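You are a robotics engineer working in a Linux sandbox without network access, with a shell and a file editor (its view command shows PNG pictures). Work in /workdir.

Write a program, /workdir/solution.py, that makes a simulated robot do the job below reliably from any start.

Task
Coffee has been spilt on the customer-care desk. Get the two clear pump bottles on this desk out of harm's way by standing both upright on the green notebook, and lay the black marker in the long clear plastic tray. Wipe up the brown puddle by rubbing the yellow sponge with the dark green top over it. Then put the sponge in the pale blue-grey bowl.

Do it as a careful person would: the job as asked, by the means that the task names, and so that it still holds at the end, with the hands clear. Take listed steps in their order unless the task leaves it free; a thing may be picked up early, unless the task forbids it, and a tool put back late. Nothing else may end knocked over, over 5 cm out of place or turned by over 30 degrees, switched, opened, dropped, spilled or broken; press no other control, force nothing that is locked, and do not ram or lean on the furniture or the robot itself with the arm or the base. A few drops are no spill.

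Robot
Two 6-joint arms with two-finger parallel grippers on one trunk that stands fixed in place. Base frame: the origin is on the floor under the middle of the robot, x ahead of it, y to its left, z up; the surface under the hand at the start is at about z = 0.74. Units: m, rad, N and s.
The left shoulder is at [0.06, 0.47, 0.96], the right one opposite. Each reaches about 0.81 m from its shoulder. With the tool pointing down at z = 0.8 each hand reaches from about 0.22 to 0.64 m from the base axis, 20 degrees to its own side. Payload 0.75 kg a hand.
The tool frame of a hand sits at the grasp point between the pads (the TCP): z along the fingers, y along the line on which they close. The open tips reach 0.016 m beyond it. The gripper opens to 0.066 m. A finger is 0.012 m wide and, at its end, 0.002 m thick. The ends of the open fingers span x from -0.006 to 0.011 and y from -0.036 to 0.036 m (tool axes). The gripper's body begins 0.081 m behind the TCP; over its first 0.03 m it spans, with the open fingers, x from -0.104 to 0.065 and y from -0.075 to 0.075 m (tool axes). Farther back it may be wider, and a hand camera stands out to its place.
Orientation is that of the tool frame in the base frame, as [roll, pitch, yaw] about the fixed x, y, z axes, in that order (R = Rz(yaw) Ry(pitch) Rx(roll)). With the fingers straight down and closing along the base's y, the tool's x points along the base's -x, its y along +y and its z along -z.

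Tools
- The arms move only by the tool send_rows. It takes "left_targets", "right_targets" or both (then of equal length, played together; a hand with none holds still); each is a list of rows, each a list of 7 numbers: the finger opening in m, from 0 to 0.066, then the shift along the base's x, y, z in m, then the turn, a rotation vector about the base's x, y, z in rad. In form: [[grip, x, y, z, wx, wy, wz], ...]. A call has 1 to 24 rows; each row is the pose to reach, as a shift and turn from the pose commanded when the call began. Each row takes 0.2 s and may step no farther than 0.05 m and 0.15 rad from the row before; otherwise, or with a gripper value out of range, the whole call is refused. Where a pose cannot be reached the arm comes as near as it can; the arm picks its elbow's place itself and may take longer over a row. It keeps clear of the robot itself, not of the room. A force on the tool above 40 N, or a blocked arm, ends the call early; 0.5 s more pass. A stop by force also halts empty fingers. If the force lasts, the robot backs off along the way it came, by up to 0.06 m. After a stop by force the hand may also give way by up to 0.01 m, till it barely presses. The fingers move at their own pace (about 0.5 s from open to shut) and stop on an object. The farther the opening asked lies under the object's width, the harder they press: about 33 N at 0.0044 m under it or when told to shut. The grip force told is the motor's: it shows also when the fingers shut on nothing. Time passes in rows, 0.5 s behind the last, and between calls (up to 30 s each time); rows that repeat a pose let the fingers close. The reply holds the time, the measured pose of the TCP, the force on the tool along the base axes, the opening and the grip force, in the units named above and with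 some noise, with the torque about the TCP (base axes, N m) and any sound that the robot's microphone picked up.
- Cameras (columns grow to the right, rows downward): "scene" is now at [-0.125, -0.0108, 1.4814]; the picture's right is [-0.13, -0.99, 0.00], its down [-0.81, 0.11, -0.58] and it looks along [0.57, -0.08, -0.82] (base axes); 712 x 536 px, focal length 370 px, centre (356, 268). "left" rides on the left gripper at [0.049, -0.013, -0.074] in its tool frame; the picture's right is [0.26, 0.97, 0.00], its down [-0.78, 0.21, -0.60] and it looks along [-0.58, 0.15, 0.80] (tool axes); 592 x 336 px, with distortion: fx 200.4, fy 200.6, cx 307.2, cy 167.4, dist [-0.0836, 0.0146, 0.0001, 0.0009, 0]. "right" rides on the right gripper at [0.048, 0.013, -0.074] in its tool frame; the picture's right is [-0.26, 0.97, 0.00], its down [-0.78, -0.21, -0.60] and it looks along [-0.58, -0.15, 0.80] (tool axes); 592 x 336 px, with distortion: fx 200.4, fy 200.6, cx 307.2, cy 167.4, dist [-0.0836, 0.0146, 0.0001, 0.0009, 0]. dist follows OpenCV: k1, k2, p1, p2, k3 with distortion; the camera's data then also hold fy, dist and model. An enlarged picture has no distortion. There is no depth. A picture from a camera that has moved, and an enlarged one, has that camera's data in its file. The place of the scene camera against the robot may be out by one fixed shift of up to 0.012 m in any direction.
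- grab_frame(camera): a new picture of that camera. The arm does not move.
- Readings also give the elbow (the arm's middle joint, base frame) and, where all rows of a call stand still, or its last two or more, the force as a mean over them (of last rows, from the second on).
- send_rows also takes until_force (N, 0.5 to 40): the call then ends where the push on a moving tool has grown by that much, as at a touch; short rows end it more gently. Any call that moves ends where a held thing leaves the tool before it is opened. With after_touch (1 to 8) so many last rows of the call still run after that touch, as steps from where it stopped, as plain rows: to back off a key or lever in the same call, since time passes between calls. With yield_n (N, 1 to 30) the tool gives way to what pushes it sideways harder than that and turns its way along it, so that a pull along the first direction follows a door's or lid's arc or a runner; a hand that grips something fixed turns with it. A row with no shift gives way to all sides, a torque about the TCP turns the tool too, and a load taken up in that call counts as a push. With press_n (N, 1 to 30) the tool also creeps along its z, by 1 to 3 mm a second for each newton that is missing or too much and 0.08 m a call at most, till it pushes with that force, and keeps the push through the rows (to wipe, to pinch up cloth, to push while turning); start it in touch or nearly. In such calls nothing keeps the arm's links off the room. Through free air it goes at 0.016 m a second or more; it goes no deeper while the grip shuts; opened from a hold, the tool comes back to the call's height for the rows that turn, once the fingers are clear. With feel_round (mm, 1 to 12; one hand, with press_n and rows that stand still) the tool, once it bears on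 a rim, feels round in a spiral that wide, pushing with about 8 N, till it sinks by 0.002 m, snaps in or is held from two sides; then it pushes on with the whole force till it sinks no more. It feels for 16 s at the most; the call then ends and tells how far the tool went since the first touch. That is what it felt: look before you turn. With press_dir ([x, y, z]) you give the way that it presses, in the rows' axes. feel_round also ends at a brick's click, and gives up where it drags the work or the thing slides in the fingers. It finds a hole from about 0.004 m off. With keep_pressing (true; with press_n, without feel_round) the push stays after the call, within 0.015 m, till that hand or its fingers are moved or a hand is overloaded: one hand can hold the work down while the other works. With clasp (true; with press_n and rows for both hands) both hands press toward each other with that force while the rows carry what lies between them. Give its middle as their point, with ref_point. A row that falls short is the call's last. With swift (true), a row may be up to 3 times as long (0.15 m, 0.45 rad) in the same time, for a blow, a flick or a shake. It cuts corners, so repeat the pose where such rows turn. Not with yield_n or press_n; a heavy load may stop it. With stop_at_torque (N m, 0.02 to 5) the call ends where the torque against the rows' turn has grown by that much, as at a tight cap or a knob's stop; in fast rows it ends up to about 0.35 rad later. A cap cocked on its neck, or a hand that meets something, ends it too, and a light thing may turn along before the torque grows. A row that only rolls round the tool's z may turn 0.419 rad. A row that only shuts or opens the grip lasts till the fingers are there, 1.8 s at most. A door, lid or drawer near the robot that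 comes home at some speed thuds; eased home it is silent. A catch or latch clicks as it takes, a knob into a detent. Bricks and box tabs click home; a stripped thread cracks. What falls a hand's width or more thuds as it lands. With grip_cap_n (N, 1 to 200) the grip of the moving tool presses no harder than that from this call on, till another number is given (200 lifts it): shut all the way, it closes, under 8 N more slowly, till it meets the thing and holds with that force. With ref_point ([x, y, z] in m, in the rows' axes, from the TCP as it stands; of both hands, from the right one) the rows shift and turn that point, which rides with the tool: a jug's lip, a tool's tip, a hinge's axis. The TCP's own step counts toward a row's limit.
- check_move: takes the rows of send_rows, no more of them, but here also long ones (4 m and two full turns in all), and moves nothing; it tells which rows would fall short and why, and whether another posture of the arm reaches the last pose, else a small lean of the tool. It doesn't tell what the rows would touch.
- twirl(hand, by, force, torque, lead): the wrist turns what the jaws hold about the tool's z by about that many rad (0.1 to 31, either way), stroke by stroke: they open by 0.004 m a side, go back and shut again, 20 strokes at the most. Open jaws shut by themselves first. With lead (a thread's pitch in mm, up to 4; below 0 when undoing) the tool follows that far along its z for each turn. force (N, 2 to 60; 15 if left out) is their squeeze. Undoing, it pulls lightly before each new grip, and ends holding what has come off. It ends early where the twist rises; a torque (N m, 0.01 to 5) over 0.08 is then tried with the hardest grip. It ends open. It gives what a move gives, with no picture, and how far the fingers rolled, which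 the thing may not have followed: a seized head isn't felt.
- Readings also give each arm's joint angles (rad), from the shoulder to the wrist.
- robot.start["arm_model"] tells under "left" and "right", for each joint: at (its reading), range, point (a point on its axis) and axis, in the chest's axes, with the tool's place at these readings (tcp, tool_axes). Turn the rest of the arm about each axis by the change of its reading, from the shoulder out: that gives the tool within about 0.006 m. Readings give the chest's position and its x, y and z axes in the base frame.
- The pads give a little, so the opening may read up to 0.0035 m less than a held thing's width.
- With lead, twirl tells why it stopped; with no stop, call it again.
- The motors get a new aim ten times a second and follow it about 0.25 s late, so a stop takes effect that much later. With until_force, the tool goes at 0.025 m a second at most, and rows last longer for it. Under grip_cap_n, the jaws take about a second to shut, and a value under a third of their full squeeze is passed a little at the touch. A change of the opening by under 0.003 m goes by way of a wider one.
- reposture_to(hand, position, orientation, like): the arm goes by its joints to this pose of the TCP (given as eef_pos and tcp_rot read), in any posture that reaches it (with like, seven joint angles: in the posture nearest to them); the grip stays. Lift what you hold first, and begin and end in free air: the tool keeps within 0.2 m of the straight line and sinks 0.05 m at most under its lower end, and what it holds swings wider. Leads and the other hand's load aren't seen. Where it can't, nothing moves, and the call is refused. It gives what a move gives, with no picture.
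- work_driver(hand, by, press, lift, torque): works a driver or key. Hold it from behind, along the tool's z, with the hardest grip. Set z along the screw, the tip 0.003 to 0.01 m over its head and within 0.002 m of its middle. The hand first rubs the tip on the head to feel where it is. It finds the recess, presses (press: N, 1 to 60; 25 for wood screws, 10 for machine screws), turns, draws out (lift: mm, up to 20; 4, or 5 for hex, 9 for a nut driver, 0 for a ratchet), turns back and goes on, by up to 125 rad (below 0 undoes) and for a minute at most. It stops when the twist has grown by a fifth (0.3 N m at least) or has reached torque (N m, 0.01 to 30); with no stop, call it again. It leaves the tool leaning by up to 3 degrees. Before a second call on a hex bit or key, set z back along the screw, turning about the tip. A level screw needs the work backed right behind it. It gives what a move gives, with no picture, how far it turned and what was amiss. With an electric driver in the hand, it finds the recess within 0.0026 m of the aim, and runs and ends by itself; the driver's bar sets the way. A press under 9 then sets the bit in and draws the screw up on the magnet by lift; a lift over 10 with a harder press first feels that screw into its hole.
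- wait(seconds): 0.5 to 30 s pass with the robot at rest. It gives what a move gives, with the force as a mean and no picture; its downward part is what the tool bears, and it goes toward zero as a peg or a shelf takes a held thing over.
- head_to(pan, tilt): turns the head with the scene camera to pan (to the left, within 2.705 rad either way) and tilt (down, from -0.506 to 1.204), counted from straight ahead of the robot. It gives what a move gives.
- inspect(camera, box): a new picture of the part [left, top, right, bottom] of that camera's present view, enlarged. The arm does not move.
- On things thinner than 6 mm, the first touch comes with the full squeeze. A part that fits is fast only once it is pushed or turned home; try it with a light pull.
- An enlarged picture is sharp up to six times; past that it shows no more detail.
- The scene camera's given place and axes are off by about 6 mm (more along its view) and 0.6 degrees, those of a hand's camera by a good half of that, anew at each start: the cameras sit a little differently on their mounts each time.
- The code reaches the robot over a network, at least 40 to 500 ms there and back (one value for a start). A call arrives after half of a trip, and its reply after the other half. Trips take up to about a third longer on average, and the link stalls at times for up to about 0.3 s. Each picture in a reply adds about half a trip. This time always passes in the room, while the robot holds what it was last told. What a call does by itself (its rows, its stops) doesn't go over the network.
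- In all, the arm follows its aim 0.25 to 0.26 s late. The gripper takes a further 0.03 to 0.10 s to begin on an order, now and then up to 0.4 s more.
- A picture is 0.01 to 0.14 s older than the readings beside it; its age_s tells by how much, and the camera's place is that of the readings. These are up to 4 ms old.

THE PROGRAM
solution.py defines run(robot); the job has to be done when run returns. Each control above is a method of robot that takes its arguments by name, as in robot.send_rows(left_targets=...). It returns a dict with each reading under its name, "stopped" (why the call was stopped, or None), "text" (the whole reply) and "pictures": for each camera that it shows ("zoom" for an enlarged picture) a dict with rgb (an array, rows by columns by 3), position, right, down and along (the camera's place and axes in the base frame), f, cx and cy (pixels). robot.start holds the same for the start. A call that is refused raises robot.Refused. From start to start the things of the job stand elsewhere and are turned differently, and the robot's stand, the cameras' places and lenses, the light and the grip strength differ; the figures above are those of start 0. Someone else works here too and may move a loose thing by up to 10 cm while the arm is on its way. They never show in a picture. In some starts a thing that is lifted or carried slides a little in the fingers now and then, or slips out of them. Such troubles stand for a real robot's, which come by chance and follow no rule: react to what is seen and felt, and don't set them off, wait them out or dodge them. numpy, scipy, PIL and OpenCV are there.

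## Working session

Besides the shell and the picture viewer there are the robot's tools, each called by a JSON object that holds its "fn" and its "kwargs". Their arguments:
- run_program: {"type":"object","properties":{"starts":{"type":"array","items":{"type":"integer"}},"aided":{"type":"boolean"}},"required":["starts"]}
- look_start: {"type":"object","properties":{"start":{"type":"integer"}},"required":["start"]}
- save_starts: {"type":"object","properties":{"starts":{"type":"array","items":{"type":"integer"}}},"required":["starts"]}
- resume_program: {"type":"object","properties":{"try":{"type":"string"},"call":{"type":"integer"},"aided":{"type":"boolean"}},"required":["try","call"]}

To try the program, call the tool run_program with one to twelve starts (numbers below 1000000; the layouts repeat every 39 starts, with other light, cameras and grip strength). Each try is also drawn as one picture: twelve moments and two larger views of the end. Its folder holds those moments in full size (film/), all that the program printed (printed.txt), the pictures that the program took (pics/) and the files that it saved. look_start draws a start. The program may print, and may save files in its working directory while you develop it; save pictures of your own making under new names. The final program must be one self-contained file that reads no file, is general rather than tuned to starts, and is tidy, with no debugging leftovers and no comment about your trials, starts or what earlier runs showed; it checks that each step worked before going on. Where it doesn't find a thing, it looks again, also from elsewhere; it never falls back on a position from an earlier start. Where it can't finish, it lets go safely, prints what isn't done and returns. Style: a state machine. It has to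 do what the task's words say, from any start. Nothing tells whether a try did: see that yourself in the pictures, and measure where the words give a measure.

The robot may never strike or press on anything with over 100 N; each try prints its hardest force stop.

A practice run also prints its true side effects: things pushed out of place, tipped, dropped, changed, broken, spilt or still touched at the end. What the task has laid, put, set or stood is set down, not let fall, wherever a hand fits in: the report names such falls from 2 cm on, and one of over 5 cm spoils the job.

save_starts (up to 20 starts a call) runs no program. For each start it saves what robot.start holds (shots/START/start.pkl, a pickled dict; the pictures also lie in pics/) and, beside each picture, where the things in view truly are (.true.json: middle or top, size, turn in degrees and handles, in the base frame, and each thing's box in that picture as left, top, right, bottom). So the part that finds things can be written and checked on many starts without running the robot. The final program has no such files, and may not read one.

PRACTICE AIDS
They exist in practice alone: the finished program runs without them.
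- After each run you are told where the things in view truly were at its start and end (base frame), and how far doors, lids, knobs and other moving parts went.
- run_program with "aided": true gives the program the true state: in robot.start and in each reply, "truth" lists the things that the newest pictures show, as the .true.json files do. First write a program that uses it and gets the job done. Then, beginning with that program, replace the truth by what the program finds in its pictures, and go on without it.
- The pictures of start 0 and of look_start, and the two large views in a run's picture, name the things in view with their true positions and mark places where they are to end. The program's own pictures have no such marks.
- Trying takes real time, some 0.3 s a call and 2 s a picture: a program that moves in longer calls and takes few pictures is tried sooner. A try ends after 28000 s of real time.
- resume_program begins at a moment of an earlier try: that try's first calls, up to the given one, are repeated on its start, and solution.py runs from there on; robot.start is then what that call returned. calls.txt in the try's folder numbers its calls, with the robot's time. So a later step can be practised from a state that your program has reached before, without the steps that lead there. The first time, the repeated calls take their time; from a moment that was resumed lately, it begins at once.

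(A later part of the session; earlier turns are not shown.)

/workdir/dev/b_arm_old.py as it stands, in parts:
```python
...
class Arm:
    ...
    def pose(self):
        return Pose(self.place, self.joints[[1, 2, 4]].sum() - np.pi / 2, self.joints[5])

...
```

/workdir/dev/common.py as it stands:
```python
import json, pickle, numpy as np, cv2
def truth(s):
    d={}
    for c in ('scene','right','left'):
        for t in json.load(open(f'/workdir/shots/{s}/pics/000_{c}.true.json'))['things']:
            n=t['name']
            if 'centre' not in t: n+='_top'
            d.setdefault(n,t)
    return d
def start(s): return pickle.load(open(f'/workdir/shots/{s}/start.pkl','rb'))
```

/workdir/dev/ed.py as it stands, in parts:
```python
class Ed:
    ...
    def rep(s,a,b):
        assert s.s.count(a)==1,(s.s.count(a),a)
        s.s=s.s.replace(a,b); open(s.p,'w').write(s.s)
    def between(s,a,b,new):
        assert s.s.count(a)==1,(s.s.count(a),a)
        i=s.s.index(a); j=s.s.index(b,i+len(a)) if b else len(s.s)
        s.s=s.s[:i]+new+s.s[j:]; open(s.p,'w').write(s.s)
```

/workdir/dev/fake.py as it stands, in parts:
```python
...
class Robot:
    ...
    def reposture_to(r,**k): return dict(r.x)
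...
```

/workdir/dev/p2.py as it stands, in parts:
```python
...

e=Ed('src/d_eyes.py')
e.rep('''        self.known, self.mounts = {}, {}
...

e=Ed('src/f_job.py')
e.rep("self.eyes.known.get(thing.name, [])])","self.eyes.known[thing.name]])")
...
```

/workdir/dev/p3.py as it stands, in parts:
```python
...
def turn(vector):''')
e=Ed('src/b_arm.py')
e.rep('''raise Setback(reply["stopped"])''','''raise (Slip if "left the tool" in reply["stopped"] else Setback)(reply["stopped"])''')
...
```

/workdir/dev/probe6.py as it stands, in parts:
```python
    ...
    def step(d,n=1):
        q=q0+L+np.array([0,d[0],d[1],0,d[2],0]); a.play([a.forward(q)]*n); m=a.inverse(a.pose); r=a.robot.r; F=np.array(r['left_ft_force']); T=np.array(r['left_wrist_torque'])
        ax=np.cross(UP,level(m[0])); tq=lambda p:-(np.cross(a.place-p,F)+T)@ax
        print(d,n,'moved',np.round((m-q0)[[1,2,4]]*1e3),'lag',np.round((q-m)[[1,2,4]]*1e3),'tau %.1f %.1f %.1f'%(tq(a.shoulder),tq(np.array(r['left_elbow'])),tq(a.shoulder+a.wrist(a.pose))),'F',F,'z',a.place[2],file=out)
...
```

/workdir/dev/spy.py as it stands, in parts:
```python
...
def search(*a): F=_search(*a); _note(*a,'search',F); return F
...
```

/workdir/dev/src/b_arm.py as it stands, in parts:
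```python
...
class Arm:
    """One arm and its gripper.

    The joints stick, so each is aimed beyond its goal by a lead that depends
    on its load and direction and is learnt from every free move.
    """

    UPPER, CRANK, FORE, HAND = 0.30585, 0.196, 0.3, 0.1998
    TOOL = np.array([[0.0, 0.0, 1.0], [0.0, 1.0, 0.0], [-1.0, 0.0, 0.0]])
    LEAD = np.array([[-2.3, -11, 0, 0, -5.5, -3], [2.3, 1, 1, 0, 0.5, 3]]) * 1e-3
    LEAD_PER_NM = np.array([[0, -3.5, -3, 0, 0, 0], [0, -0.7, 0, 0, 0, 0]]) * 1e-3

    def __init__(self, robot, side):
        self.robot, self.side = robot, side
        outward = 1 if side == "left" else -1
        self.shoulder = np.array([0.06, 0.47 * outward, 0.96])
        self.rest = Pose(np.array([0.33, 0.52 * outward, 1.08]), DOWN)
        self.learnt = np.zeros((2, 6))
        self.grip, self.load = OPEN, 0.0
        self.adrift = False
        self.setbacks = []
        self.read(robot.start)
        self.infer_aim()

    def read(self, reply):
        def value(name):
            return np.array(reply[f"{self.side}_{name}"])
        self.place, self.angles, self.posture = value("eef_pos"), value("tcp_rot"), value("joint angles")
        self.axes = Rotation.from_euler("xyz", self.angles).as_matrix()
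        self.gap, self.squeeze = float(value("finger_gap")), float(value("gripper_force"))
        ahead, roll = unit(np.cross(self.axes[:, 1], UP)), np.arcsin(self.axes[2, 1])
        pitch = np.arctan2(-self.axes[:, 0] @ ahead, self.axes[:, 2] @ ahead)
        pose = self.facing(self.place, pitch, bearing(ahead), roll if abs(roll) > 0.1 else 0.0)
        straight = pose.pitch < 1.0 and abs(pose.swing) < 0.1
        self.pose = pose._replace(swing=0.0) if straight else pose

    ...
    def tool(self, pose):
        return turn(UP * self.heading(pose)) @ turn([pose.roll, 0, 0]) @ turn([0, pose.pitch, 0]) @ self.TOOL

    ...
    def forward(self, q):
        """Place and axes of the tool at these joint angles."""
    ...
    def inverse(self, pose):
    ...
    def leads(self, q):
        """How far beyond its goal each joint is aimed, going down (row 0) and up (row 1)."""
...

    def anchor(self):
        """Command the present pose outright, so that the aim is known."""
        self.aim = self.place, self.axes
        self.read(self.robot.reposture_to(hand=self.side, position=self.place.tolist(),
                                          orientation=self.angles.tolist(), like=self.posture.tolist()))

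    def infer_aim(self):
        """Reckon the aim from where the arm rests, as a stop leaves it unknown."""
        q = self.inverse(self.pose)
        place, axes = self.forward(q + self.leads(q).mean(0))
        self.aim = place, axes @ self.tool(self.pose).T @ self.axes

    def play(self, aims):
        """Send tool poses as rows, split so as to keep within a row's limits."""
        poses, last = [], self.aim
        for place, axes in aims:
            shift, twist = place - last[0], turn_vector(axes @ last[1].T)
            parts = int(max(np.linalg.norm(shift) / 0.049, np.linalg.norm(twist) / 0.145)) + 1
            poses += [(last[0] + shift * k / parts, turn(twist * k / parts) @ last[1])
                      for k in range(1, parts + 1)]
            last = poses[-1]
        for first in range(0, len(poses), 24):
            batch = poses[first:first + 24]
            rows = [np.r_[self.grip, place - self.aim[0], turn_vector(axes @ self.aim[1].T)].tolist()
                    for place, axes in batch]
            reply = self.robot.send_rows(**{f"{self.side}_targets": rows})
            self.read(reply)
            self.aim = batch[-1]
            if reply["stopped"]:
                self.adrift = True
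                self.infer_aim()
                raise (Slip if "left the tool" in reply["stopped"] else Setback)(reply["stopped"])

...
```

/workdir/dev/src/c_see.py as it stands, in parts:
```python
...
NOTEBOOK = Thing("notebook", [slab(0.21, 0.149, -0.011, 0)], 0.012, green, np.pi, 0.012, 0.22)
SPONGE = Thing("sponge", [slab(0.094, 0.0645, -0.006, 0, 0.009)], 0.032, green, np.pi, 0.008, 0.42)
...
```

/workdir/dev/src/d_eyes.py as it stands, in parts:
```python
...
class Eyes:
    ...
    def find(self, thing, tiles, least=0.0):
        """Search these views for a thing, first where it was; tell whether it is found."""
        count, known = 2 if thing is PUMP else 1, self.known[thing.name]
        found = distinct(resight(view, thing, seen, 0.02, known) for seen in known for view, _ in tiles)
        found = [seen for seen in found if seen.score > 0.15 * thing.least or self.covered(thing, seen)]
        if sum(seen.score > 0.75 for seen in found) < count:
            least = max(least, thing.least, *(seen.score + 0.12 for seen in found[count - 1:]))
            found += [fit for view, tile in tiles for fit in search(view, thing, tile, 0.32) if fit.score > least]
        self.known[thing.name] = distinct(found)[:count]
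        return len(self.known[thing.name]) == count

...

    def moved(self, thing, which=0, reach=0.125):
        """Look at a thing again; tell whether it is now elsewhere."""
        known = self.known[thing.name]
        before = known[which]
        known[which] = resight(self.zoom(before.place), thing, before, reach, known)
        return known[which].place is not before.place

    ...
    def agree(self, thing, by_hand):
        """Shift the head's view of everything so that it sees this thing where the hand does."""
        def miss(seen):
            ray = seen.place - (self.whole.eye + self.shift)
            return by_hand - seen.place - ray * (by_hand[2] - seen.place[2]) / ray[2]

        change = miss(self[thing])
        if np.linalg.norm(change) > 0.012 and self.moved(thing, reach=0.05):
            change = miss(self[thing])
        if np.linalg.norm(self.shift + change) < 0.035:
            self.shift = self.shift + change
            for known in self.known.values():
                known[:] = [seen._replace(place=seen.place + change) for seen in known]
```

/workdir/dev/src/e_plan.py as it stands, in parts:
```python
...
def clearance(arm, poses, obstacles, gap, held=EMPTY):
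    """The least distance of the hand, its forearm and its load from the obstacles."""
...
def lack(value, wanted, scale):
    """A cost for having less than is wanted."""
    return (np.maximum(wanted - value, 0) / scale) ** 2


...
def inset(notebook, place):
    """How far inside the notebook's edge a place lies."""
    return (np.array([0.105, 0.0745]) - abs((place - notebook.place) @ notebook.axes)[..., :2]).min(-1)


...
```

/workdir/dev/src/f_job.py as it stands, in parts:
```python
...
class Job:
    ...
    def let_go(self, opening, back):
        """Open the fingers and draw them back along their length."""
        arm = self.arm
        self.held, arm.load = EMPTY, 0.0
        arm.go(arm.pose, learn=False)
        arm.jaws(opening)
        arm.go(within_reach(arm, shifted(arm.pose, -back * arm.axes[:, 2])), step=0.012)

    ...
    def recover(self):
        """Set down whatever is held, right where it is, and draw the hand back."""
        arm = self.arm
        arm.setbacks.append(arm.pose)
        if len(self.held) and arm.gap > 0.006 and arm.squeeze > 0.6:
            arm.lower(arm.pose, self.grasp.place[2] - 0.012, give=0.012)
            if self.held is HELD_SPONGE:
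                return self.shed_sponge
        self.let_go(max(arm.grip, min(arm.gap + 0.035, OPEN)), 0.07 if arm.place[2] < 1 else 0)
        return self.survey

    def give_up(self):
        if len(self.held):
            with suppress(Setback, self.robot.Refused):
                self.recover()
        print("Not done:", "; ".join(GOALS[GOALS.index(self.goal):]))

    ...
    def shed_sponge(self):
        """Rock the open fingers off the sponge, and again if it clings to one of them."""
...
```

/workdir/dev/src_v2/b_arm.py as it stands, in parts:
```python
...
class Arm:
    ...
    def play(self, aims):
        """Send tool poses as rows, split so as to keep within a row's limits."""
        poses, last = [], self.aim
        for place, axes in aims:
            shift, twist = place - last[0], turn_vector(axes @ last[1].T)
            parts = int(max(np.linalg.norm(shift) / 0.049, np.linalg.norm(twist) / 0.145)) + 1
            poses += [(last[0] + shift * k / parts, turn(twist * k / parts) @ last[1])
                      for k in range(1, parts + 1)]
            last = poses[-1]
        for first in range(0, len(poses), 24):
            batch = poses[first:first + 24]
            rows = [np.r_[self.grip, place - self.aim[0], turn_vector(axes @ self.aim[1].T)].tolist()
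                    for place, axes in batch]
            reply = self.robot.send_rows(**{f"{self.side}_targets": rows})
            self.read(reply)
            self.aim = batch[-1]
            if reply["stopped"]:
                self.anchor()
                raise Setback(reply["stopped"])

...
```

```bash
cd /workdir/dev && cat src/e_plan.py; cat spy.py; cat ed.py; cat lib.py; ls; ls ..
```

```text
# ---------------------------------------------------------------- planning

# Balls (x, y, z, radius) that enclose the hand, in the tool's frame.
FINGER_BALLS = np.array([[0.003, 0.0, 0.012, 0.005], [0.004, 0.004, -0.015, 0.013],
                         [0.004, 0.008, -0.05, 0.022]])
BODY_BALLS = np.array([[0, -0.052, -0.1, 0.03], [0, 0, -0.1, 0.035], [0, 0.052, -0.1, 0.03],
                       [0.046, 0, -0.09, 0.024], [-0.07, 0, -0.115, 0.038],
                       [0, 0, -0.15, 0.04], [0, 0, -0.2, 0.042]])
# Balls that enclose a held thing, from the TCP: x along the heading, z up.
EMPTY = np.zeros((0, 4))
HELD_BOTTLE = np.array([[0, 0, z, 0.037] for z in (-0.145, -0.08, 0.01)])
HELD_MARKER = np.array([[x, 0, -0.011, 0.012] for x in np.linspace(-0.055, 0.055, 7)])
HELD_SPONGE = np.array([[x, y, -0.014, 0.016] for x in (-0.032, 0, 0.032) for y in (-0.017, 0.017)])
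PLATE_EDGE = 0.185                # the robot's own base plate overhangs the desk up to here
PLATE = np.array([[PLATE_EDGE - 50, 0, 0.835, 50]])
FAR = 0.572                       # the farthest that a wrist goes from its shoulder with ease
LIFT = 0.67                       # the farthest from its shoulder that a hand lifts a bottle with ease


def posts(thing, seen):
    """Upright cylinders (x, y, top, radius) that enclose a thing."""
    length, width, top, radius = {"bottle": (0, 0, 0.975, 0.037), "bowl": (0, 0, 0.796, 0.078),
                                  "tray": (0.17, 0, 0.788, 0.032), "sponge": (0.036, 0, 0.772, 0.034),
                                  "marker": (0.1, 0, 0.762, 0.013),
                                  "notebook": (0.19, 0.135, 0.753, 0.014)}[thing.name]
    xs, ys = (np.linspace(-size / 2, size / 2, int(np.ceil(size / 0.025)) + 1) for size in (length, width))
    return np.array([[*(seen.place + seen.axes @ [x, y, 0])[:2], top, radius] for x in xs for y in ys])


def clearance(arm, poses, obstacles, gap, held=EMPTY):
    """The least distance of the hand, its forearm and its load from the obstacles."""
    fingers = FINGER_BALLS + [0, gap / 2, 0, 0]
    hand, balls = np.vstack([fingers, fingers * [1, -1, 1, 1], BODY_BALLS]), []
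    for pose in poses:
        wrist = arm.wrist(pose)
        forearm = arm.shoulder + wrist + np.outer([0.06, 0.12], UP * 0.25 - unit(wrist))
        balls += [np.c_[pose.place + hand[:, :3] @ arm.tool(pose).T, hand[:, 3]],
                  np.c_[forearm, [0.035, 0.035]],
                  np.c_[pose.place + held[:, :3] @ turn(UP * arm.heading(pose)).T, held[:, 3]]]
    balls = np.vstack(balls)[:, None]
    beside = np.linalg.norm(balls[..., :2] - obstacles[:, :2], axis=2) - obstacles[:, 3]
    above = balls[..., 2] - obstacles[:, 2]
    free = np.where((beside > 0) & (above > 0), np.hypot(beside, above), np.maximum(beside, above))
    return (free - balls[..., 3]).min()


def lack(value, wanted, scale):
    """A cost for having less than is wanted."""
    return (np.maximum(wanted - value, 0) / scale) ** 2


def strain(arm, poses, obstacles, gap, held=EMPTY):
    """How awkward these poses are: near obstacles, the ends of the arm's range or an earlier setback."""
    stretches = [arm.stretch(pose) for pose in poses]
    failed = sum(abs(pose.pitch - poses[0].pitch) < 0.09 and apart(pose.place, poses[0].place) < 0.1
                 for pose in arm.setbacks)
    return (lack(clearance(arm, poses, obstacles, gap, held), 0.022, 0.008) + failed
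            + lack(FAR - max(stretches), 0.02, 0.012) + lack(FAR - max(stretches), -0.008, 0.002)
            + lack(min(stretches), 0.22, 0.025) + lack(2.7, max(abs(pose.swing) for pose in poses), 0.05))


def within_reach(arm, pose):
    while arm.stretch(pose) > 0.585 and apart(pose.place, arm.shoulder) > 0.2:
        pose = shifted(pose, -0.002 * level(bearing(pose.place - arm.shoulder)))
    return pose


def route(arm, goal, obstacles, held):
    """The lowest way to a pose that keeps clear of the obstacles."""
    start = arm.pose

    def raised(pose, height):
        return within_reach(arm, pose._replace(place=at(pose.place, max(pose.place[2], height))))

    def room(poses):
        return clearance(arm, poses, obstacles, arm.gap, held)

    ways = [[raised(start, z), raised(goal, z)] for z in (DESK, 0.8, 0.825, 0.85, 0.9, 1.02)]
    enough = min(0.016, room(ways[3]) - 0.002)
    return max(ways, key=lambda way: min(room([way[0], *lined(way, 0.02)]), enough)) + [goal]


def inset(notebook, place):
    """How far inside the notebook's edge a place lies."""
    return (np.array([0.105, 0.0745]) - abs((place - notebook.place) @ notebook.axes)[..., :2]).min(-1)


def carry_way(arm, start, end, obstacles):
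    """The cost and the corners of the best level way for a held bottle."""
    aside = np.cross(UP, level(bearing(end.place - start.place)))
    options = []
    for detour in (0, 0.06, -0.06, 0.12, -0.12, 0.18, -0.18):
        way = [start, start._replace(place=(start.place + end.place) / 2 + aside * detour), end]
        options.append((strain(arm, lined(way, 0.04), obstacles, 0.032, HELD_BOTTLE) + 8 * abs(detour), way))
        if options[-1][0] < 1:
            break
    return min(options, key=lambda option: option[0])


Haul = namedtuple("Haul", "cost arm pitch source spot")


def plan_haul(grips, source, spot, obstacles):
    """The best of these grips (arm, pitch) for taking a bottle by its collar to a spot."""
    options = []
    for arm, pitch in grips:
        ends = [Pose(at(source, 0.915), pitch), Pose(at(spot, 0.925), pitch)]
        ends += [shifted(pose, -0.04 * arm.tool(pose)[:, 2]) for pose in ends]
        cost = (strain(arm, ends, obstacles, OPEN) + ((pitch - np.radians(30)) / 0.3) ** 2
                + lack(LIFT, apart(source, arm.shoulder), 0.035))
        options.append(Haul(cost, arm, pitch, source, spot))
    best = min(options, key=lambda haul: haul.cost)
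    start, end = (Pose(at(place, 0.935), best.pitch) for place in (source, spot))
    return best._replace(cost=best.cost + 0.5 * carry_way(best.arm, start, end, obstacles)[0])


def spot_cost(notebook, spots, worked):
    """Bottles belong well inside the notebook and away from where the hand will work."""
    cost = lack(inset(notebook, spots), 0.06, 0.008) + lack(spots[..., 0] - PLATE_EDGE, 0.06, 0.006)
    for place in worked:
        cost = cost + lack(np.linalg.norm((spots - place)[..., :2], axis=-1), 0.17, 0.02)
    return cost


def with_bottles(obstacles, places):
    return np.vstack([obstacles] + [posts(PUMP, Sighting(place, np.eye(3), 1)) for place in places])


def plan_bottles(arms, waiting, standing, notebook, obstacles, worked, grip=None):
    """The next haul, chosen so that the one after it goes well too; grip: of a bottle in hand."""
    grips = [(arm, pitch) for arm in arms for pitch in np.radians([30, 20, 42, 54, 66])]
    now = [grip] if grip else grips
    grid = np.array([[x, y, 0] for x in np.arange(-5, 6) * 0.012 for y in np.arange(-3, 4) * 0.012])
    spots = notebook.place + grid @ notebook.axes.T
    costs = spot_cost(notebook, spots, worked)
    if len(waiting) == 1:
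        costs = costs + lack(np.linalg.norm((spots - standing[0])[:, :2], axis=1), 0.1, 0.008)
        hauls = [(plan_haul(now, waiting[0], spots[k], with_bottles(obstacles, standing)), costs[k])
                 for k in np.argsort(costs)[:16]]
    else:
        pairs = costs + costs[:, None] + lack(np.linalg.norm(spots - spots[:, None], axis=2), 0.1, 0.008)
        hauls = []
        for i, j in zip(*np.unravel_index(np.argsort(pairs, None)[:30], pairs.shape)):
            for first, second in [waiting] if grip else [waiting, waiting[::-1]]:
                later = plan_haul(grips, second, spots[j], with_bottles(obstacles, [spots[i]]))
                hauls.append((plan_haul(now, first, spots[i], with_bottles(obstacles, [second])),
                              pairs[i, j] + min(later.cost, 40)))
    return min(hauls, key=lambda option: option[0].cost + option[1])[0]


# A part of a job with a gripped thing: where the hand has to be, and how it may face there.
Stage = namedtuple("Stage", "places headings obstacles gap held rolls", defaults=[EMPTY, (0.0,)])


def best_facing(arm, pitch, stage):
    """The cost and the pose, at the stage's first place, of the easiest way to face."""
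    options = []
    for heading in stage.headings:
        for roll in stage.rolls:
            poses = [arm.facing(place, pitch, heading, roll) for place in stage.places]
            cost = strain(arm, poses, stage.obstacles, stage.gap, stage.held)
            options.append((cost + 0.2 * abs(poses[0].swing) + 25 * abs(roll), poses[0]))
    return min(options, key=lambda option: option[0])


def plan_grasp(arms, stages):
    """The arm, and its pose in the first stage, that suit all stages best."""
    options = []
    for arm in arms:
        for lean in np.radians([0, 10, 20, 30]):
            plans = [best_facing(arm, DOWN - lean, stage) for stage in stages]
            options.append((sum(cost for cost, _ in plans) + (lean / 0.25) ** 2, arm, plans[0][1]))
    return min(options, key=lambda option: option[0])


def straddle(arm, top, side):
    """A way down over the sponge: the finger on this side goes first and nudges it under the gap."""
    heading, way = arm.heading(top), []
    for aside, height, lean in [(0.007, 0.01, 0.25), (0.007, -0.008, 0.25), (-0.008, -0.008, 0.25),
                                (-0.012, -0.008, 0.0), (-0.012, -0.02, 0.0)]:
        tip = top.place + side * (OPEN / 2 + aside) * level(heading + np.pi / 2) + UP * height
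        place = tip - arm.tool(top._replace(roll=-side * lean)) @ [0.003, side * OPEN / 2, TIP]
        way.append(arm.facing(place, top.pitch, heading, -side * lean))
    return way


def plan_strokes(arm, middle, wet, obstacles):
    """Zigzag strokes that cover the wet points, cut short where they would touch something."""
    heading = arm.heading(middle)
    axes = turn(UP * heading)
    along, across, _ = ((wet - middle.place) @ axes).T
    strokes = []
    for lane in np.linspace(across.min(), across.max(), 5):
        covered = along[abs(across - lane) < abs(across - lane).min() + 0.02]
        half = max(np.ptp(covered) / 2 - 0.012, 0.025)
        for end in (covered.min() + covered.max()) / 2 + np.array([half, -half]):
            for share in np.linspace(1, 0, 11):
                pose = arm.facing(middle.place + share * axes @ [end, lane, 0], middle.pitch, heading)
                if arm.stretch(pose) < 0.58 and clearance(arm, [pose], obstacles, arm.gap, HELD_SPONGE) > 0.004:
                    break
            strokes.append(pose)
    return strokes


def both_ways(seen):
    return [seen.heading, seen.heading + np.pi]


ANY_WAY = np.radians(np.arange(0, 360, 15))




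# ---- development harness
import pickle, time, traceback
np.set_printoptions(precision=4,suppress=True,linewidth=200)
WALL=Counter(); CNT=Counter(); LOG=[]; OUT=open('out.txt','w',buffering=1); SPY=None
NAMES={'bottle':['front sanitizer bottle pump','back sanitizer bottle pump'],'notebook':['notebook'],'sponge':['sponge'],'marker':['marker'],'tray':['acrylic pen tray'],'bowl':['plastic bowl']}
def say(*a): print(SPY.n,*a,file=OUT)
class Spy:
    def __init__(s,r): s.r=r; s.start=r.start; s.Refused=r.Refused; s.T={}; s.n=0; s.last=r.start; s.note(r.start); s.state=''
    def note(s,x):
        for t in x.get('truth',[]):
            if 'centre' in t:
                o=s.T.get(t['name'])
                k=[k for k in('bottle','marker','sponge','notebook','bowl','tray') if t['name'].endswith(k)]
                if o and k and np.linalg.norm(np.subtract(o['centre'],t['centre']))>.008 and s.state not in dict(bottle='carry_bottle stand_bottle',marker='lay_marker',sponge='wipe stow_sponge').get(k[0],'').split(): print(s.n,'MOVED',t['name'],o['centre'],t['centre'],t.get('tilt'),file=OUT)
                s.T[t['name']]=t
        if 'left_eef_pos' in x: s.last=x
    def __getattr__(s,n):
        def f(**k):
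            t=time.time(); x=getattr(s.r,n)(**k); s.n+=1; s.note(x); WALL[s.state,n]+=time.time()-t; CNT[s.state,n]+=1
            if n in('inspect','grab_frame'): s.pic='%03d:%s'%(s.n,list(x['pictures'])[0])
            if n=='send_rows':
                for l in x['text'].split('\n'):
                    if 'so far' not in l and any(w in l.lower() for w in('sound','heard','thud','short','stop')): say('TEXT',l[:200])
            return x
        return f
def trues(th): return [np.array(SPY.T[n]['handles'][0])-UP*.048 if th is PUMP else np.array(SPY.T[n]['centre']) for n in NAMES[th.name] if n in SPY.T]
def _note(view,thing,centre,reach,kind,F):
    tr=trues(thing)
    LOG.append(dict(pic=view.pic,eye=view.eye,thing=thing.name,centre=centre,reach=reach,kind=kind,T=dict(SPY.T),state=SPY.state,fits=[tuple(f) for f in F]))
    if SPY.state!='survey' and 'zoom' not in view.pic: say(' see',view.pic,thing.name,*_fits(thing,F))
def _fits(thing,F):
    tr=trues(thing)
    return ['%.2f'%f.score for f in F[:3]]+([F[0].place,'h%.0f'%np.degrees(F[0].heading),'tilt%.1f'%np.degrees(np.arccos(min(1,F[0].axes[2,2])))] if F else [])+([np.round(1000*min((F[0].place-t for t in tr),key=np.linalg.norm))] if F and tr else [])
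_search,_close,_vinit=search,close_up,View.__init__
def search(*a): F=_search(*a); _note(*a,'search',F); return F
def close_up(*a): f=_close(*a); _note(*a[:4],'close',[f] if f else []); return f
def _vi(s,*a): _vinit(s,*a); s.pic=SPY.pic
View.__init__=_vi
def _wrap(cls,name,fmt):
    g=getattr(cls,name)
    def f(s,*a,**k):
        r=g(s,*a,**k); say(*fmt(s,a,r)); return r
    f.__name__=name; setattr(cls,name,f)
_wrap(Arm,'go',lambda s,a,r:('  go',s.side[0],a[-1].place,'p%.0f s%.0f'%(np.degrees(a[-1].pitch),np.degrees(a[-1].swing)),'n%d'%len(a),'err',np.round((s.place-a[-1].place)*1000,1),'F',SPY.last[s.side+'_ft_force'],'gap',s.gap,s.squeeze))
_wrap(Eyes,'find',lambda s,a,r:(' find',a[0].name,r,*_fits(a[0],s.known.get(a[0].name,[]))))
_wrap(Arm,'jaws',lambda s,a,r:(' jaws',a[0],'gap',s.gap,s.squeeze))
_wrap(Arm,'lower',lambda s,a,r:(' lower',r,s.place))
_wrap(Eyes,'agree',lambda s,a,r:(' shift',s.shift))
_wrap(Eyes,'stains',lambda s,a,r:(LOG.append(dict(pic=SPY.pic,thing='stains',wet=a[0],shift=s.shift)) or ' stains',SPY.pic,len(r)))
_pud=puddle_in
def puddle_in(*a): r=_pud(*a); say(' puddle',a[0].pic,None if r is None else (len(r),r.mean(0))); return r
_wrap(Eyes,'moved',lambda s,a,r:(' moved',a[0].name,r,*_fits(a[0],s.known[a[0].name])))
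_wrap(Job,'watch_bottle',lambda s,a,r:(' sag %.4f'%s.sag,s.arm.gap))
_fo=Arm.follow
def _follow(s,path,learn):
    d=dict(thing='move',pic='0:x',n=SPY.n,side=s.side,start=s.inverse(s.pose),path=np.array(path),learn=learn,learnt=s.learnt.copy(),leads=s.leads(path[-1]),load=s.load,state=SPY.state,adrift=s.adrift); MOV.append(d)
    _fo(s,path,learn); d['end']=s.inverse(s.pose); d['q']=s.posture
Arm.follow=_follow; MOV=[]
def _state(name):
    g=getattr(Job,name)
    def f(s):
        SPY.state=name; say('STATE',name,'t=%.0f'%SPY.last['time'],'cpu %.0f'%time.process_time())
        try: return g(s)
        except Exception as e: say('SETBACK',repr(e)); raise
    f.__name__=name; setattr(Job,name,f)
for n in 'begin survey decide recover give_up finish fetch_bottle carry_bottle stand_bottle fetch_marker lay_marker fetch_sponge wipe stow_sponge shed_sponge'.split(): _state(n)
def run(robot):
    global SPY
    SPY=Spy(robot)
    try: Job(SPY).run()
    finally: pickle.dump(LOG,open('log.pkl','wb')); pickle.dump(MOV,open('mov.pkl','wb')); say('WALL',time.strftime('%H:%M:%S'),'cpu %.0f'%time.process_time(),*['%s/%s %d:%.0fs'%(k[0],k[1][:4],CNT[k],v) for k,v in WALL.items() if v>3])
class Ed:
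    def __init__(s,p): s.p='/workdir/dev/'+p; s.s=open(s.p).read()
    def rep(s,a,b):
        assert s.s.count(a)==1,(s.s.count(a),a)
        s.s=s.s.replace(a,b); open(s.p,'w').write(s.s)
    def between(s,a,b,new):
        assert s.s.count(a)==1,(s.s.count(a),a)
        i=s.s.index(a); j=s.s.index(b,i+len(a)) if b else len(s.s)
        s.s=s.s[:i]+new+s.s[j:]; open(s.p,'w').write(s.s)
import glob,pickle,sys,time
for f in sorted(glob.glob('/workdir/dev/src/*.py')): exec(compile(open(f).read(),f,'exec'))
from common import truth,start
from mont import mont
np.set_printoptions(precision=3,suppress=True,linewidth=200)
NAMES={'bottle':['front sanitizer bottle','back sanitizer bottle'],'notebook':['notebook'],'sponge':['sponge'],'marker':['marker'],'tray':['acrylic pen tray'],'bowl':['plastic bowl']}
def draw(im,v,th,s,col=(255,0,255)):
    p,o=outline(th.parts,(v.eye-s.place)@s.axes,60)
    for u in v.pixels(s.place+p@s.axes.T).T: cv2.circle(im,tuple(int(x) for x in np.round(u)),1,col,-1)
    cv2.putText(im,'%.2f'%s.score,tuple(int(x) for x in v.pixels(s.place)),0,.45,col,1)
import json,os
TH={t.name:t for t in THINGS}
def rundir(r): return sorted(glob.glob(f'/workdir/runs/{r}*'),key=len)[0]
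def pics(r):
    """pictures in call order, keyed by call number"""
    d=rundir(r); F=sorted((f for f in glob.glob(d+'/pics/*.png') if not os.path.basename(f).startswith('000')),key=lambda f:int(os.path.basename(f).split('_')[0]))
    C=[int(l.split()[0]) for l in open(d+'/calls.txt') if 'inspect' in l or 'grab_frame' in l]
    assert len(F)==len(C),(len(F),len(C)); return dict(zip(C,F))
def load(f):
    p=json.load(open(f[:-4]+'.json')); p['rgb']=cv2.imread(f)[...,::-1].copy(); return p
def log(r):
    P=pics(r); L=pickle.load(open(rundir(r)+'/log.pkl','rb'))
    for l in L: l['n']=int(l['pic'].split(':')[0]) if ':' in l['pic'] else int(l['pic'].split('_')[0])-1; l['file']=P[l['n']]
    return L
def view(l):
    v=View(load(l['file']))
    if 'eye' in l: v.eye=l['eye']
    else: v.eye=v.eye+l['shift']
    return v
a.png
an1.pkl
an1.py
an2.py
an3.py
an4.pkl
an4.py
an5.py
an6.py
an7.py
b.png
b_arm_old.py
base0.py
boxcal.py
build.sh
common.py
e1.py
e2.py
e3.py
e4.py
e5.py
e6.py
e7.py
ed.py
ehelp.py
fake.py
lib.py
lv.py
m0.png
m1.png
m2.png
m3.png
mont.py
p1.py
p2.py
p3.py
probe1.py
probe2.py
probe3.py
probe4.py
probe5.py
probe6.py
probe7.py
pv.py
spy.py
src
src_v1
src_v2
src_v3
t1.py
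t10.py
t11.py
t12.py
t13.py
t14.py
t2.py
t20.py
t21.py
t22.py
t23.py
t24.py
t25.py
t26.py
t3.py
t4.py
t5.py
t6.py
t7.py
t8.py
t9.py
x005.npy
dev
pics
runs
shots
solution.py
start0
```

```bash
cd /workdir/dev && ls ../runs | tail -30; ls ../runs/025* | head -40; cat fake.py; cat t4.py; cat t26.py
```

```text
017_start26
018_start26
018_start3
019_start3
020_start26
020_start3
021_start17
021_start2
021_start3
022_start2
022_start3
023_start2
023_start29
023_start4
023_start5
023_start6
023_start7
023_start8
023_start9
024_start8
025_start26
025_start29
025_start32
025_start36
025_start37
025_start4
025_start7
025_start9
026_start26
027_start26
../runs/025_start26:
calls.txt
film
film.png
log.pkl
out.txt
pics
printed.txt
solution.py

../runs/025_start29:
calls.txt
film
film.png
log.pkl
out.txt
pics
printed.txt
solution.py

../runs/025_start32:
calls.txt
film
film.png
log.pkl
out.txt
pics
printed.txt
solution.py

../runs/025_start36:
calls.txt
film
film.png
log.pkl
out.txt
pics
printed.txt
solution.py

"""offline smoke test of ../solution.py: toy kinematics, toy perception"""
import sys,os,copy,numpy as np
from scipy.spatial.transform import Rotation as Ro
sys.path.insert(0,'/workdir/dev')
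from common import truth,start
s=int(sys.argv[1]) if len(sys.argv)>1 else 3
S,T=start(s),truth(s); os.makedirs('/tmp/fake',exist_ok=True); os.chdir('/tmp/fake')
G={}; exec(compile(open('/workdir/solution.py').read(),'solution.py','exec'),G); globals().update({k:G[k] for k in 'Sighting turn UP at apart bearing'.split()})
k=np.array(T['sponge']['corners']); d=max(k[1]-k[0],k[2]-k[1],key=lambda d:np.hypot(*d[:2]))
mk=lambda n,z,dd=0:[at(T[n]['centre'],z),turn(UP*np.radians(T[n].get('yaw',0)+dd))]
W=dict(bottle=[mk('front sanitizer bottle',.91),mk('back sanitizer bottle',.91)],notebook=[mk('notebook',.752,90)],marker=[mk('marker',.749,90)],tray=[mk('acrylic pen tray',.788)],sponge=[mk('sponge',.772,np.degrees(bearing(d)))],bowl=[mk('plastic bowl',.796)])
def fs(v,th,c,r,*a): return [Sighting(p.copy(),x,.9) for p,x in W.get(th.name,[]) if apart(p,c)<np.max(r)*1.3+.02]
def fc(v,th,c,r,*a): return (fs(v,th,c,r) or [None])[0]
def fr(v,im,th,g,give): return g._replace(score=.9*any(apart(p,g.place)<.004 for p,_ in W.get(th.name,[])))
pud=W['tray'][0][0]+W['tray'][0][1]@[-.028,-.3,0]
def fp(*a): return G['desk_grid'](pud,.035,.002).reshape(-1,3)
for n,m,f in (('search','_search',fs),('close_up','_close',fc),('puddle_in','_pud',fp),('refine','',fr),('vetted','',lambda v,i,t,f:f)): G[m if m in G else n]=f
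G['Eyes'].stains=lambda s,w:w[:0]
class Robot:
    class Refused(Exception): pass
    def __init__(r): r.start=dict(S,truth=list(T.values())); r.x=dict(r.start,text='',stopped=None); r.held=None; r.n=0
    def send_rows(r,**k):
        r.n+=1; side='left' if 'left_targets' in k else 'right'; R=np.array(k[side+'_targets']); D=np.diff(np.vstack([R[0]*0,R]),axis=0)
        assert len(R)<=24 and np.linalg.norm(D[:,1:4],axis=1).max()<=.05 and 0<=R[:,0].min() and R[:,0].max()<=.066
        x=r.x; p=np.array(x[side+'_eef_pos']); dR=Ro.from_rotvec(R[-1,4:]); q=p+R[-1,1:4]; x[side+'_eef_pos']=q; x[side+'_tcp_rot']=(dR*Ro.from_euler('xyz',x[side+'_tcp_rot'])).as_euler('xyz'); g=R[-1,0]
        if r.held: o=r.held[0]; o[0]=q+dR.apply(o[0]-p); o[1]=dR.as_matrix()@o[1]
        if r.held and g>r.held[1]: r.held[0][0][2]=r.held[2]; r.held=None
        for n,w in (('bottle',.031),('marker',.0157),('sponge',.061)):
            for o in W[n]:
                if not r.held and g<w and np.linalg.norm(o[0]-q)<.025: r.held=o,w,o[0][2]
        x[side+'_finger_gap']=r.held[1] if r.held else g; x[side+'_gripper_force']=7 if r.held else 0; x['time']+=len(R)*.2+.8
        return dict(x)
    def reposture_to(r,**k): return dict(r.x)
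    head_to=wait=reposture_to
    def grab_frame(r,camera): return dict(pictures={camera:S['pictures'][camera]})
    def inspect(r,camera,box): return dict(pictures={'zoom':S['pictures'][camera]})
R=Robot(); G['run'](R); print('ok',R.n,'moves',round(R.x['time']),'s')
from lib import *
class R: start=start(0); Refused=KeyError
for s in map(int,sys.argv[1:]) if len(sys.argv)>1 else range(39):
    J=Job(R); T=truth(s); tr=T.get('acrylic pen tray')
    if tr is None: continue
    S=lambda n,d=0:Sighting(np.array(T[n]['centre']),turn(UP*np.radians(T[n].get('yaw',0)+d)),1)
    pud=np.array(tr['centre'])+turn(UP*np.radians(tr['yaw']-180))@[.028,.3,0]; J.puddle=pud[None]
    k=np.array(T['sponge']['corners']); d=max(k[1]-k[0],k[2]-k[1],key=lambda d:np.hypot(*d[:2])); sp=S('sponge',np.degrees(bearing(d)))
    nb=S('notebook',90); bw=S('plastic bowl'); ty=S('acrylic pen tray'); mk=Sighting(S('marker').place,ty.axes@turn(UP*DOWN),1)
    B=[S(n).place for n in NAMES['bottle']]; J.eyes.known=dict(notebook=[nb],bowl=[bw],tray=[ty],marker=[mk],sponge=[sp])
    t=time.time(); h=J.plan_haul(B,[]); rest=[b for b in B if b is not h.source]; h2=J.plan_haul(rest,[h.spot])
    f=lambda h:'%s %2.0f c%4.1f in%.3f r%.2f>%.2f st%.3f'%(h.arm.side[0],np.degrees(h.pitch),h.cost,inset(nb,h.spot),apart(h.source,h.arm.shoulder),apart(h.spot,h.arm.shoulder),max(h.arm.stretch(Pose(at(p,.93),h.pitch,0)) for p in (h.source,h.spot)))
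    J.eyes.known['bottle']=[Sighting(p,np.eye(3),1) for p in (h.spot,h2.spot)]
    m=plan_grasp(J.arms,[Stage([at(mk.place,z) for z in (.76,.83)],both_ways(mk),J.obstacles(MARKER),.04),J.over_tray()]); ro=best_facing(m[1],m[2].pitch,J.over_tray())[1]
    w=plan_grasp(J.arms,[Stage([at(sp.place,z) for z in (.768,.83)],both_ways(sp),J.obstacles(SPONGE,NOTEBOOK),OPEN),J.over_puddle(),J.over_bowl()])
    g=lambda m:'%s %2.0f sw%4.0f c%4.1f'%(m[1].side[0],np.degrees(m[2].pitch),np.degrees(m[2].swing),m[0])
    print(f'{s:2d}',f(h),'|',f(h2),'d%.3f'%apart(h.spot,h2.spot),'| mk',g(m),'r%.0f'%np.degrees(ro.roll),'| sp',g(w),'%.0fs'%(time.time()-t))
from lib import *
for r in sorted(sum((glob.glob(f'../runs/{k}_*') for k in sys.argv[1:]),[])):
    L=pickle.load(open(r+'/log.pkl','rb')); o=[]
    for st,th,a,b in(('lay_marker','tray','marker','acrylic pen tray'),('stow_sponge','bowl','sponge','plastic bowl')):
        l=[l for l in L if l.get('state')==st and l['thing']==th]
        if not l: continue
        T=l[-1]['T']; A=turn(UP*np.radians(T[b]['yaw']+90)) if th=='tray' else np.eye(3)
        o+=[th,np.round(1000*np.subtract(T[a]['centre'],T[b]['centre']))]
        if th=='tray': o+=['dyaw',round(np.degrees(wrap(np.radians(T[a]['yaw']-T[b]['yaw']+90),np.pi)))]
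        f=l[0]['fits']; 
        if f: o+=['head-true',np.round(1000*(f[0][0]-l[0]['T'][b]['centre']))[:2]]
    print(os.path.basename(r),*o)
```

```bash
cd /workdir/dev && cp -r src src_v4 && grep -n "TEXT\|out of reach" ../runs/025_start4/out.txt | head -8; grep -n "reach" ../runs/025_start4/calls.txt | head -5; head -12 ../runs/025_start4/calls.txt; cat > e8.py <<'EOF'
from ed import Ed
a=Ed('src/b_arm.py')
a.between('    def anchor(self):','    def play(','''    def infer_aim(self):
        """Reckon the aim from where the arm rests, as a stop leaves it unknown."""
        q = self.inverse(self.pose)
        place, axes = self.forward(q + self.leads(q).mean(0))
        self.aim, self.adrift = (place, axes @ self.tool(self.pose).T @ self.axes), True

    def anchor(self):
        """Command the reckoned aim outright, so that it is known, unless the wrist is too straight for that."""
        self.infer_aim()
        if abs(self.posture[5]) > self.BENT:
            angles = Rotation.from_matrix(self.aim[1]).as_euler("xyz")
            with suppress(self.robot.Refused):
                self.read(self.robot.reposture_to(hand=self.side, position=self.aim[0].tolist(),
                                                  orientation=angles.tolist(), like=self.posture.tolist()))
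                self.adrift = False

''')
a.rep('''        self.adrift = False
        self.setbacks = []
''','''        self.setbacks = []
''')
a.rep('''    TOOL = np.array(''','''    BENT = 0.3                    # a straighter wrist has to twist far for a small turn of the tool
    TOOL = np.array(''')
a.rep('''        self.place, self.angles, self.posture = value("eef_pos"), value("tcp_rot"), value("joint angles")
        self.axes = Rotation.from_euler("xyz", self.angles).as_matrix()
''','''        self.place, self.posture = value("eef_pos"), value("joint angles")
        self.axes = Rotation.from_euler("xyz", value("tcp_rot")).as_matrix()
''')
a.rep('''            if reply["stopped"]:
                self.adrift = True
                self.infer_aim()
''','''            if reply["stopped"] or "out of reach" in reply["text"]:
                self.infer_aim()
            if reply["stopped"]:
''')
a.rep('''            self.adrift = False
            self.infer_aim()
        elif learn:''','''            self.anchor()
        elif learn:''')
p=Ed('src/e_plan.py')
p.rep('''    return (lack(clearance(arm, poses, obstacles, gap, held), 0.022, 0.008) + failed
''','''    bend = min((abs(arm.inverse(pose)[4]) for pose in poses if pose.swing), default=np.pi)
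    return (lack(clearance(arm, poses, obstacles, gap, held), 0.022, 0.008) + failed + lack(bend, arm.BENT, 0.08)
''')
e=Ed('src/d_eyes.py')
e.rep('''            found += [fit for view, tile in tiles for fit in search(view, thing, tile, 0.32) if fit.score > least]
''','''            found += [fit for view, tile in tiles for fit in search(view, thing, tile, 0.32)
                      if fit.score > least and not self.mistaken(thing, fit)]
''')
e.rep('''    def moved(self''','''    def mistaken(self, thing, seen):
        """A corner of the notebook looks much like the sponge's top."""
        return (thing is SPONGE and seen.score < 0.75
                and any(inset(notebook, seen.place) > 0 for notebook in self.known[NOTEBOOK.name]))

    def moved(self''')
e.rep('< 0.035:','< 0.05:')
j=Ed('src/f_job.py')
j.rep('''                return self.shed_sponge
        self.let_go(max''','''                return self.shed_sponge()
        self.let_go(max''')
j.rep('''        if len(self.held):
            with suppress(Setback, self.robot.Refused):
                self.recover()
''','''        for step in (self.recover, self.park):
            with suppress(Setback, self.robot.Refused):
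                step()
''')
EOF
python e8.py && sh build.sh && python fake.py 3
```

```text
85:61 TEXT stopped in row 8 (left hand): the force on the tool passed its limit at 40 N (the readings are from after the stop); the commanded pose is now the measured one
169:118 TEXT left hand out of reach, approached as far as the arm can: row 2 (row 2: the arm can't take that pose from this posture; short by 0.003 m and 0.0 rad)
308:226 TEXT right hand out of reach, approached as far as the arm can: row 13 (row 13: the arm can't take that pose from this posture; short by 0.009 m and 0.035 rad)
310:227 TEXT right hand out of reach, approached as far as the arm can: row 1 (row 1: the arm can't take that pose from this posture; short by 0.011 m and 0.035 rad)
1 0.1 s grab_frame
2 1.1 s reposture_to
3 6.3 s send_rows
4 6.4 s grab_frame
5 7.3 s reposture_to
6 12.4 s send_rows
7 13.6 s head_to
8 13.7 s grab_frame
9 13.9 s inspect
10 14.1 s inspect
11 43.1 s send_rows
12 43.2 s inspect
The job is done.
ok 161 moves 432 s
```

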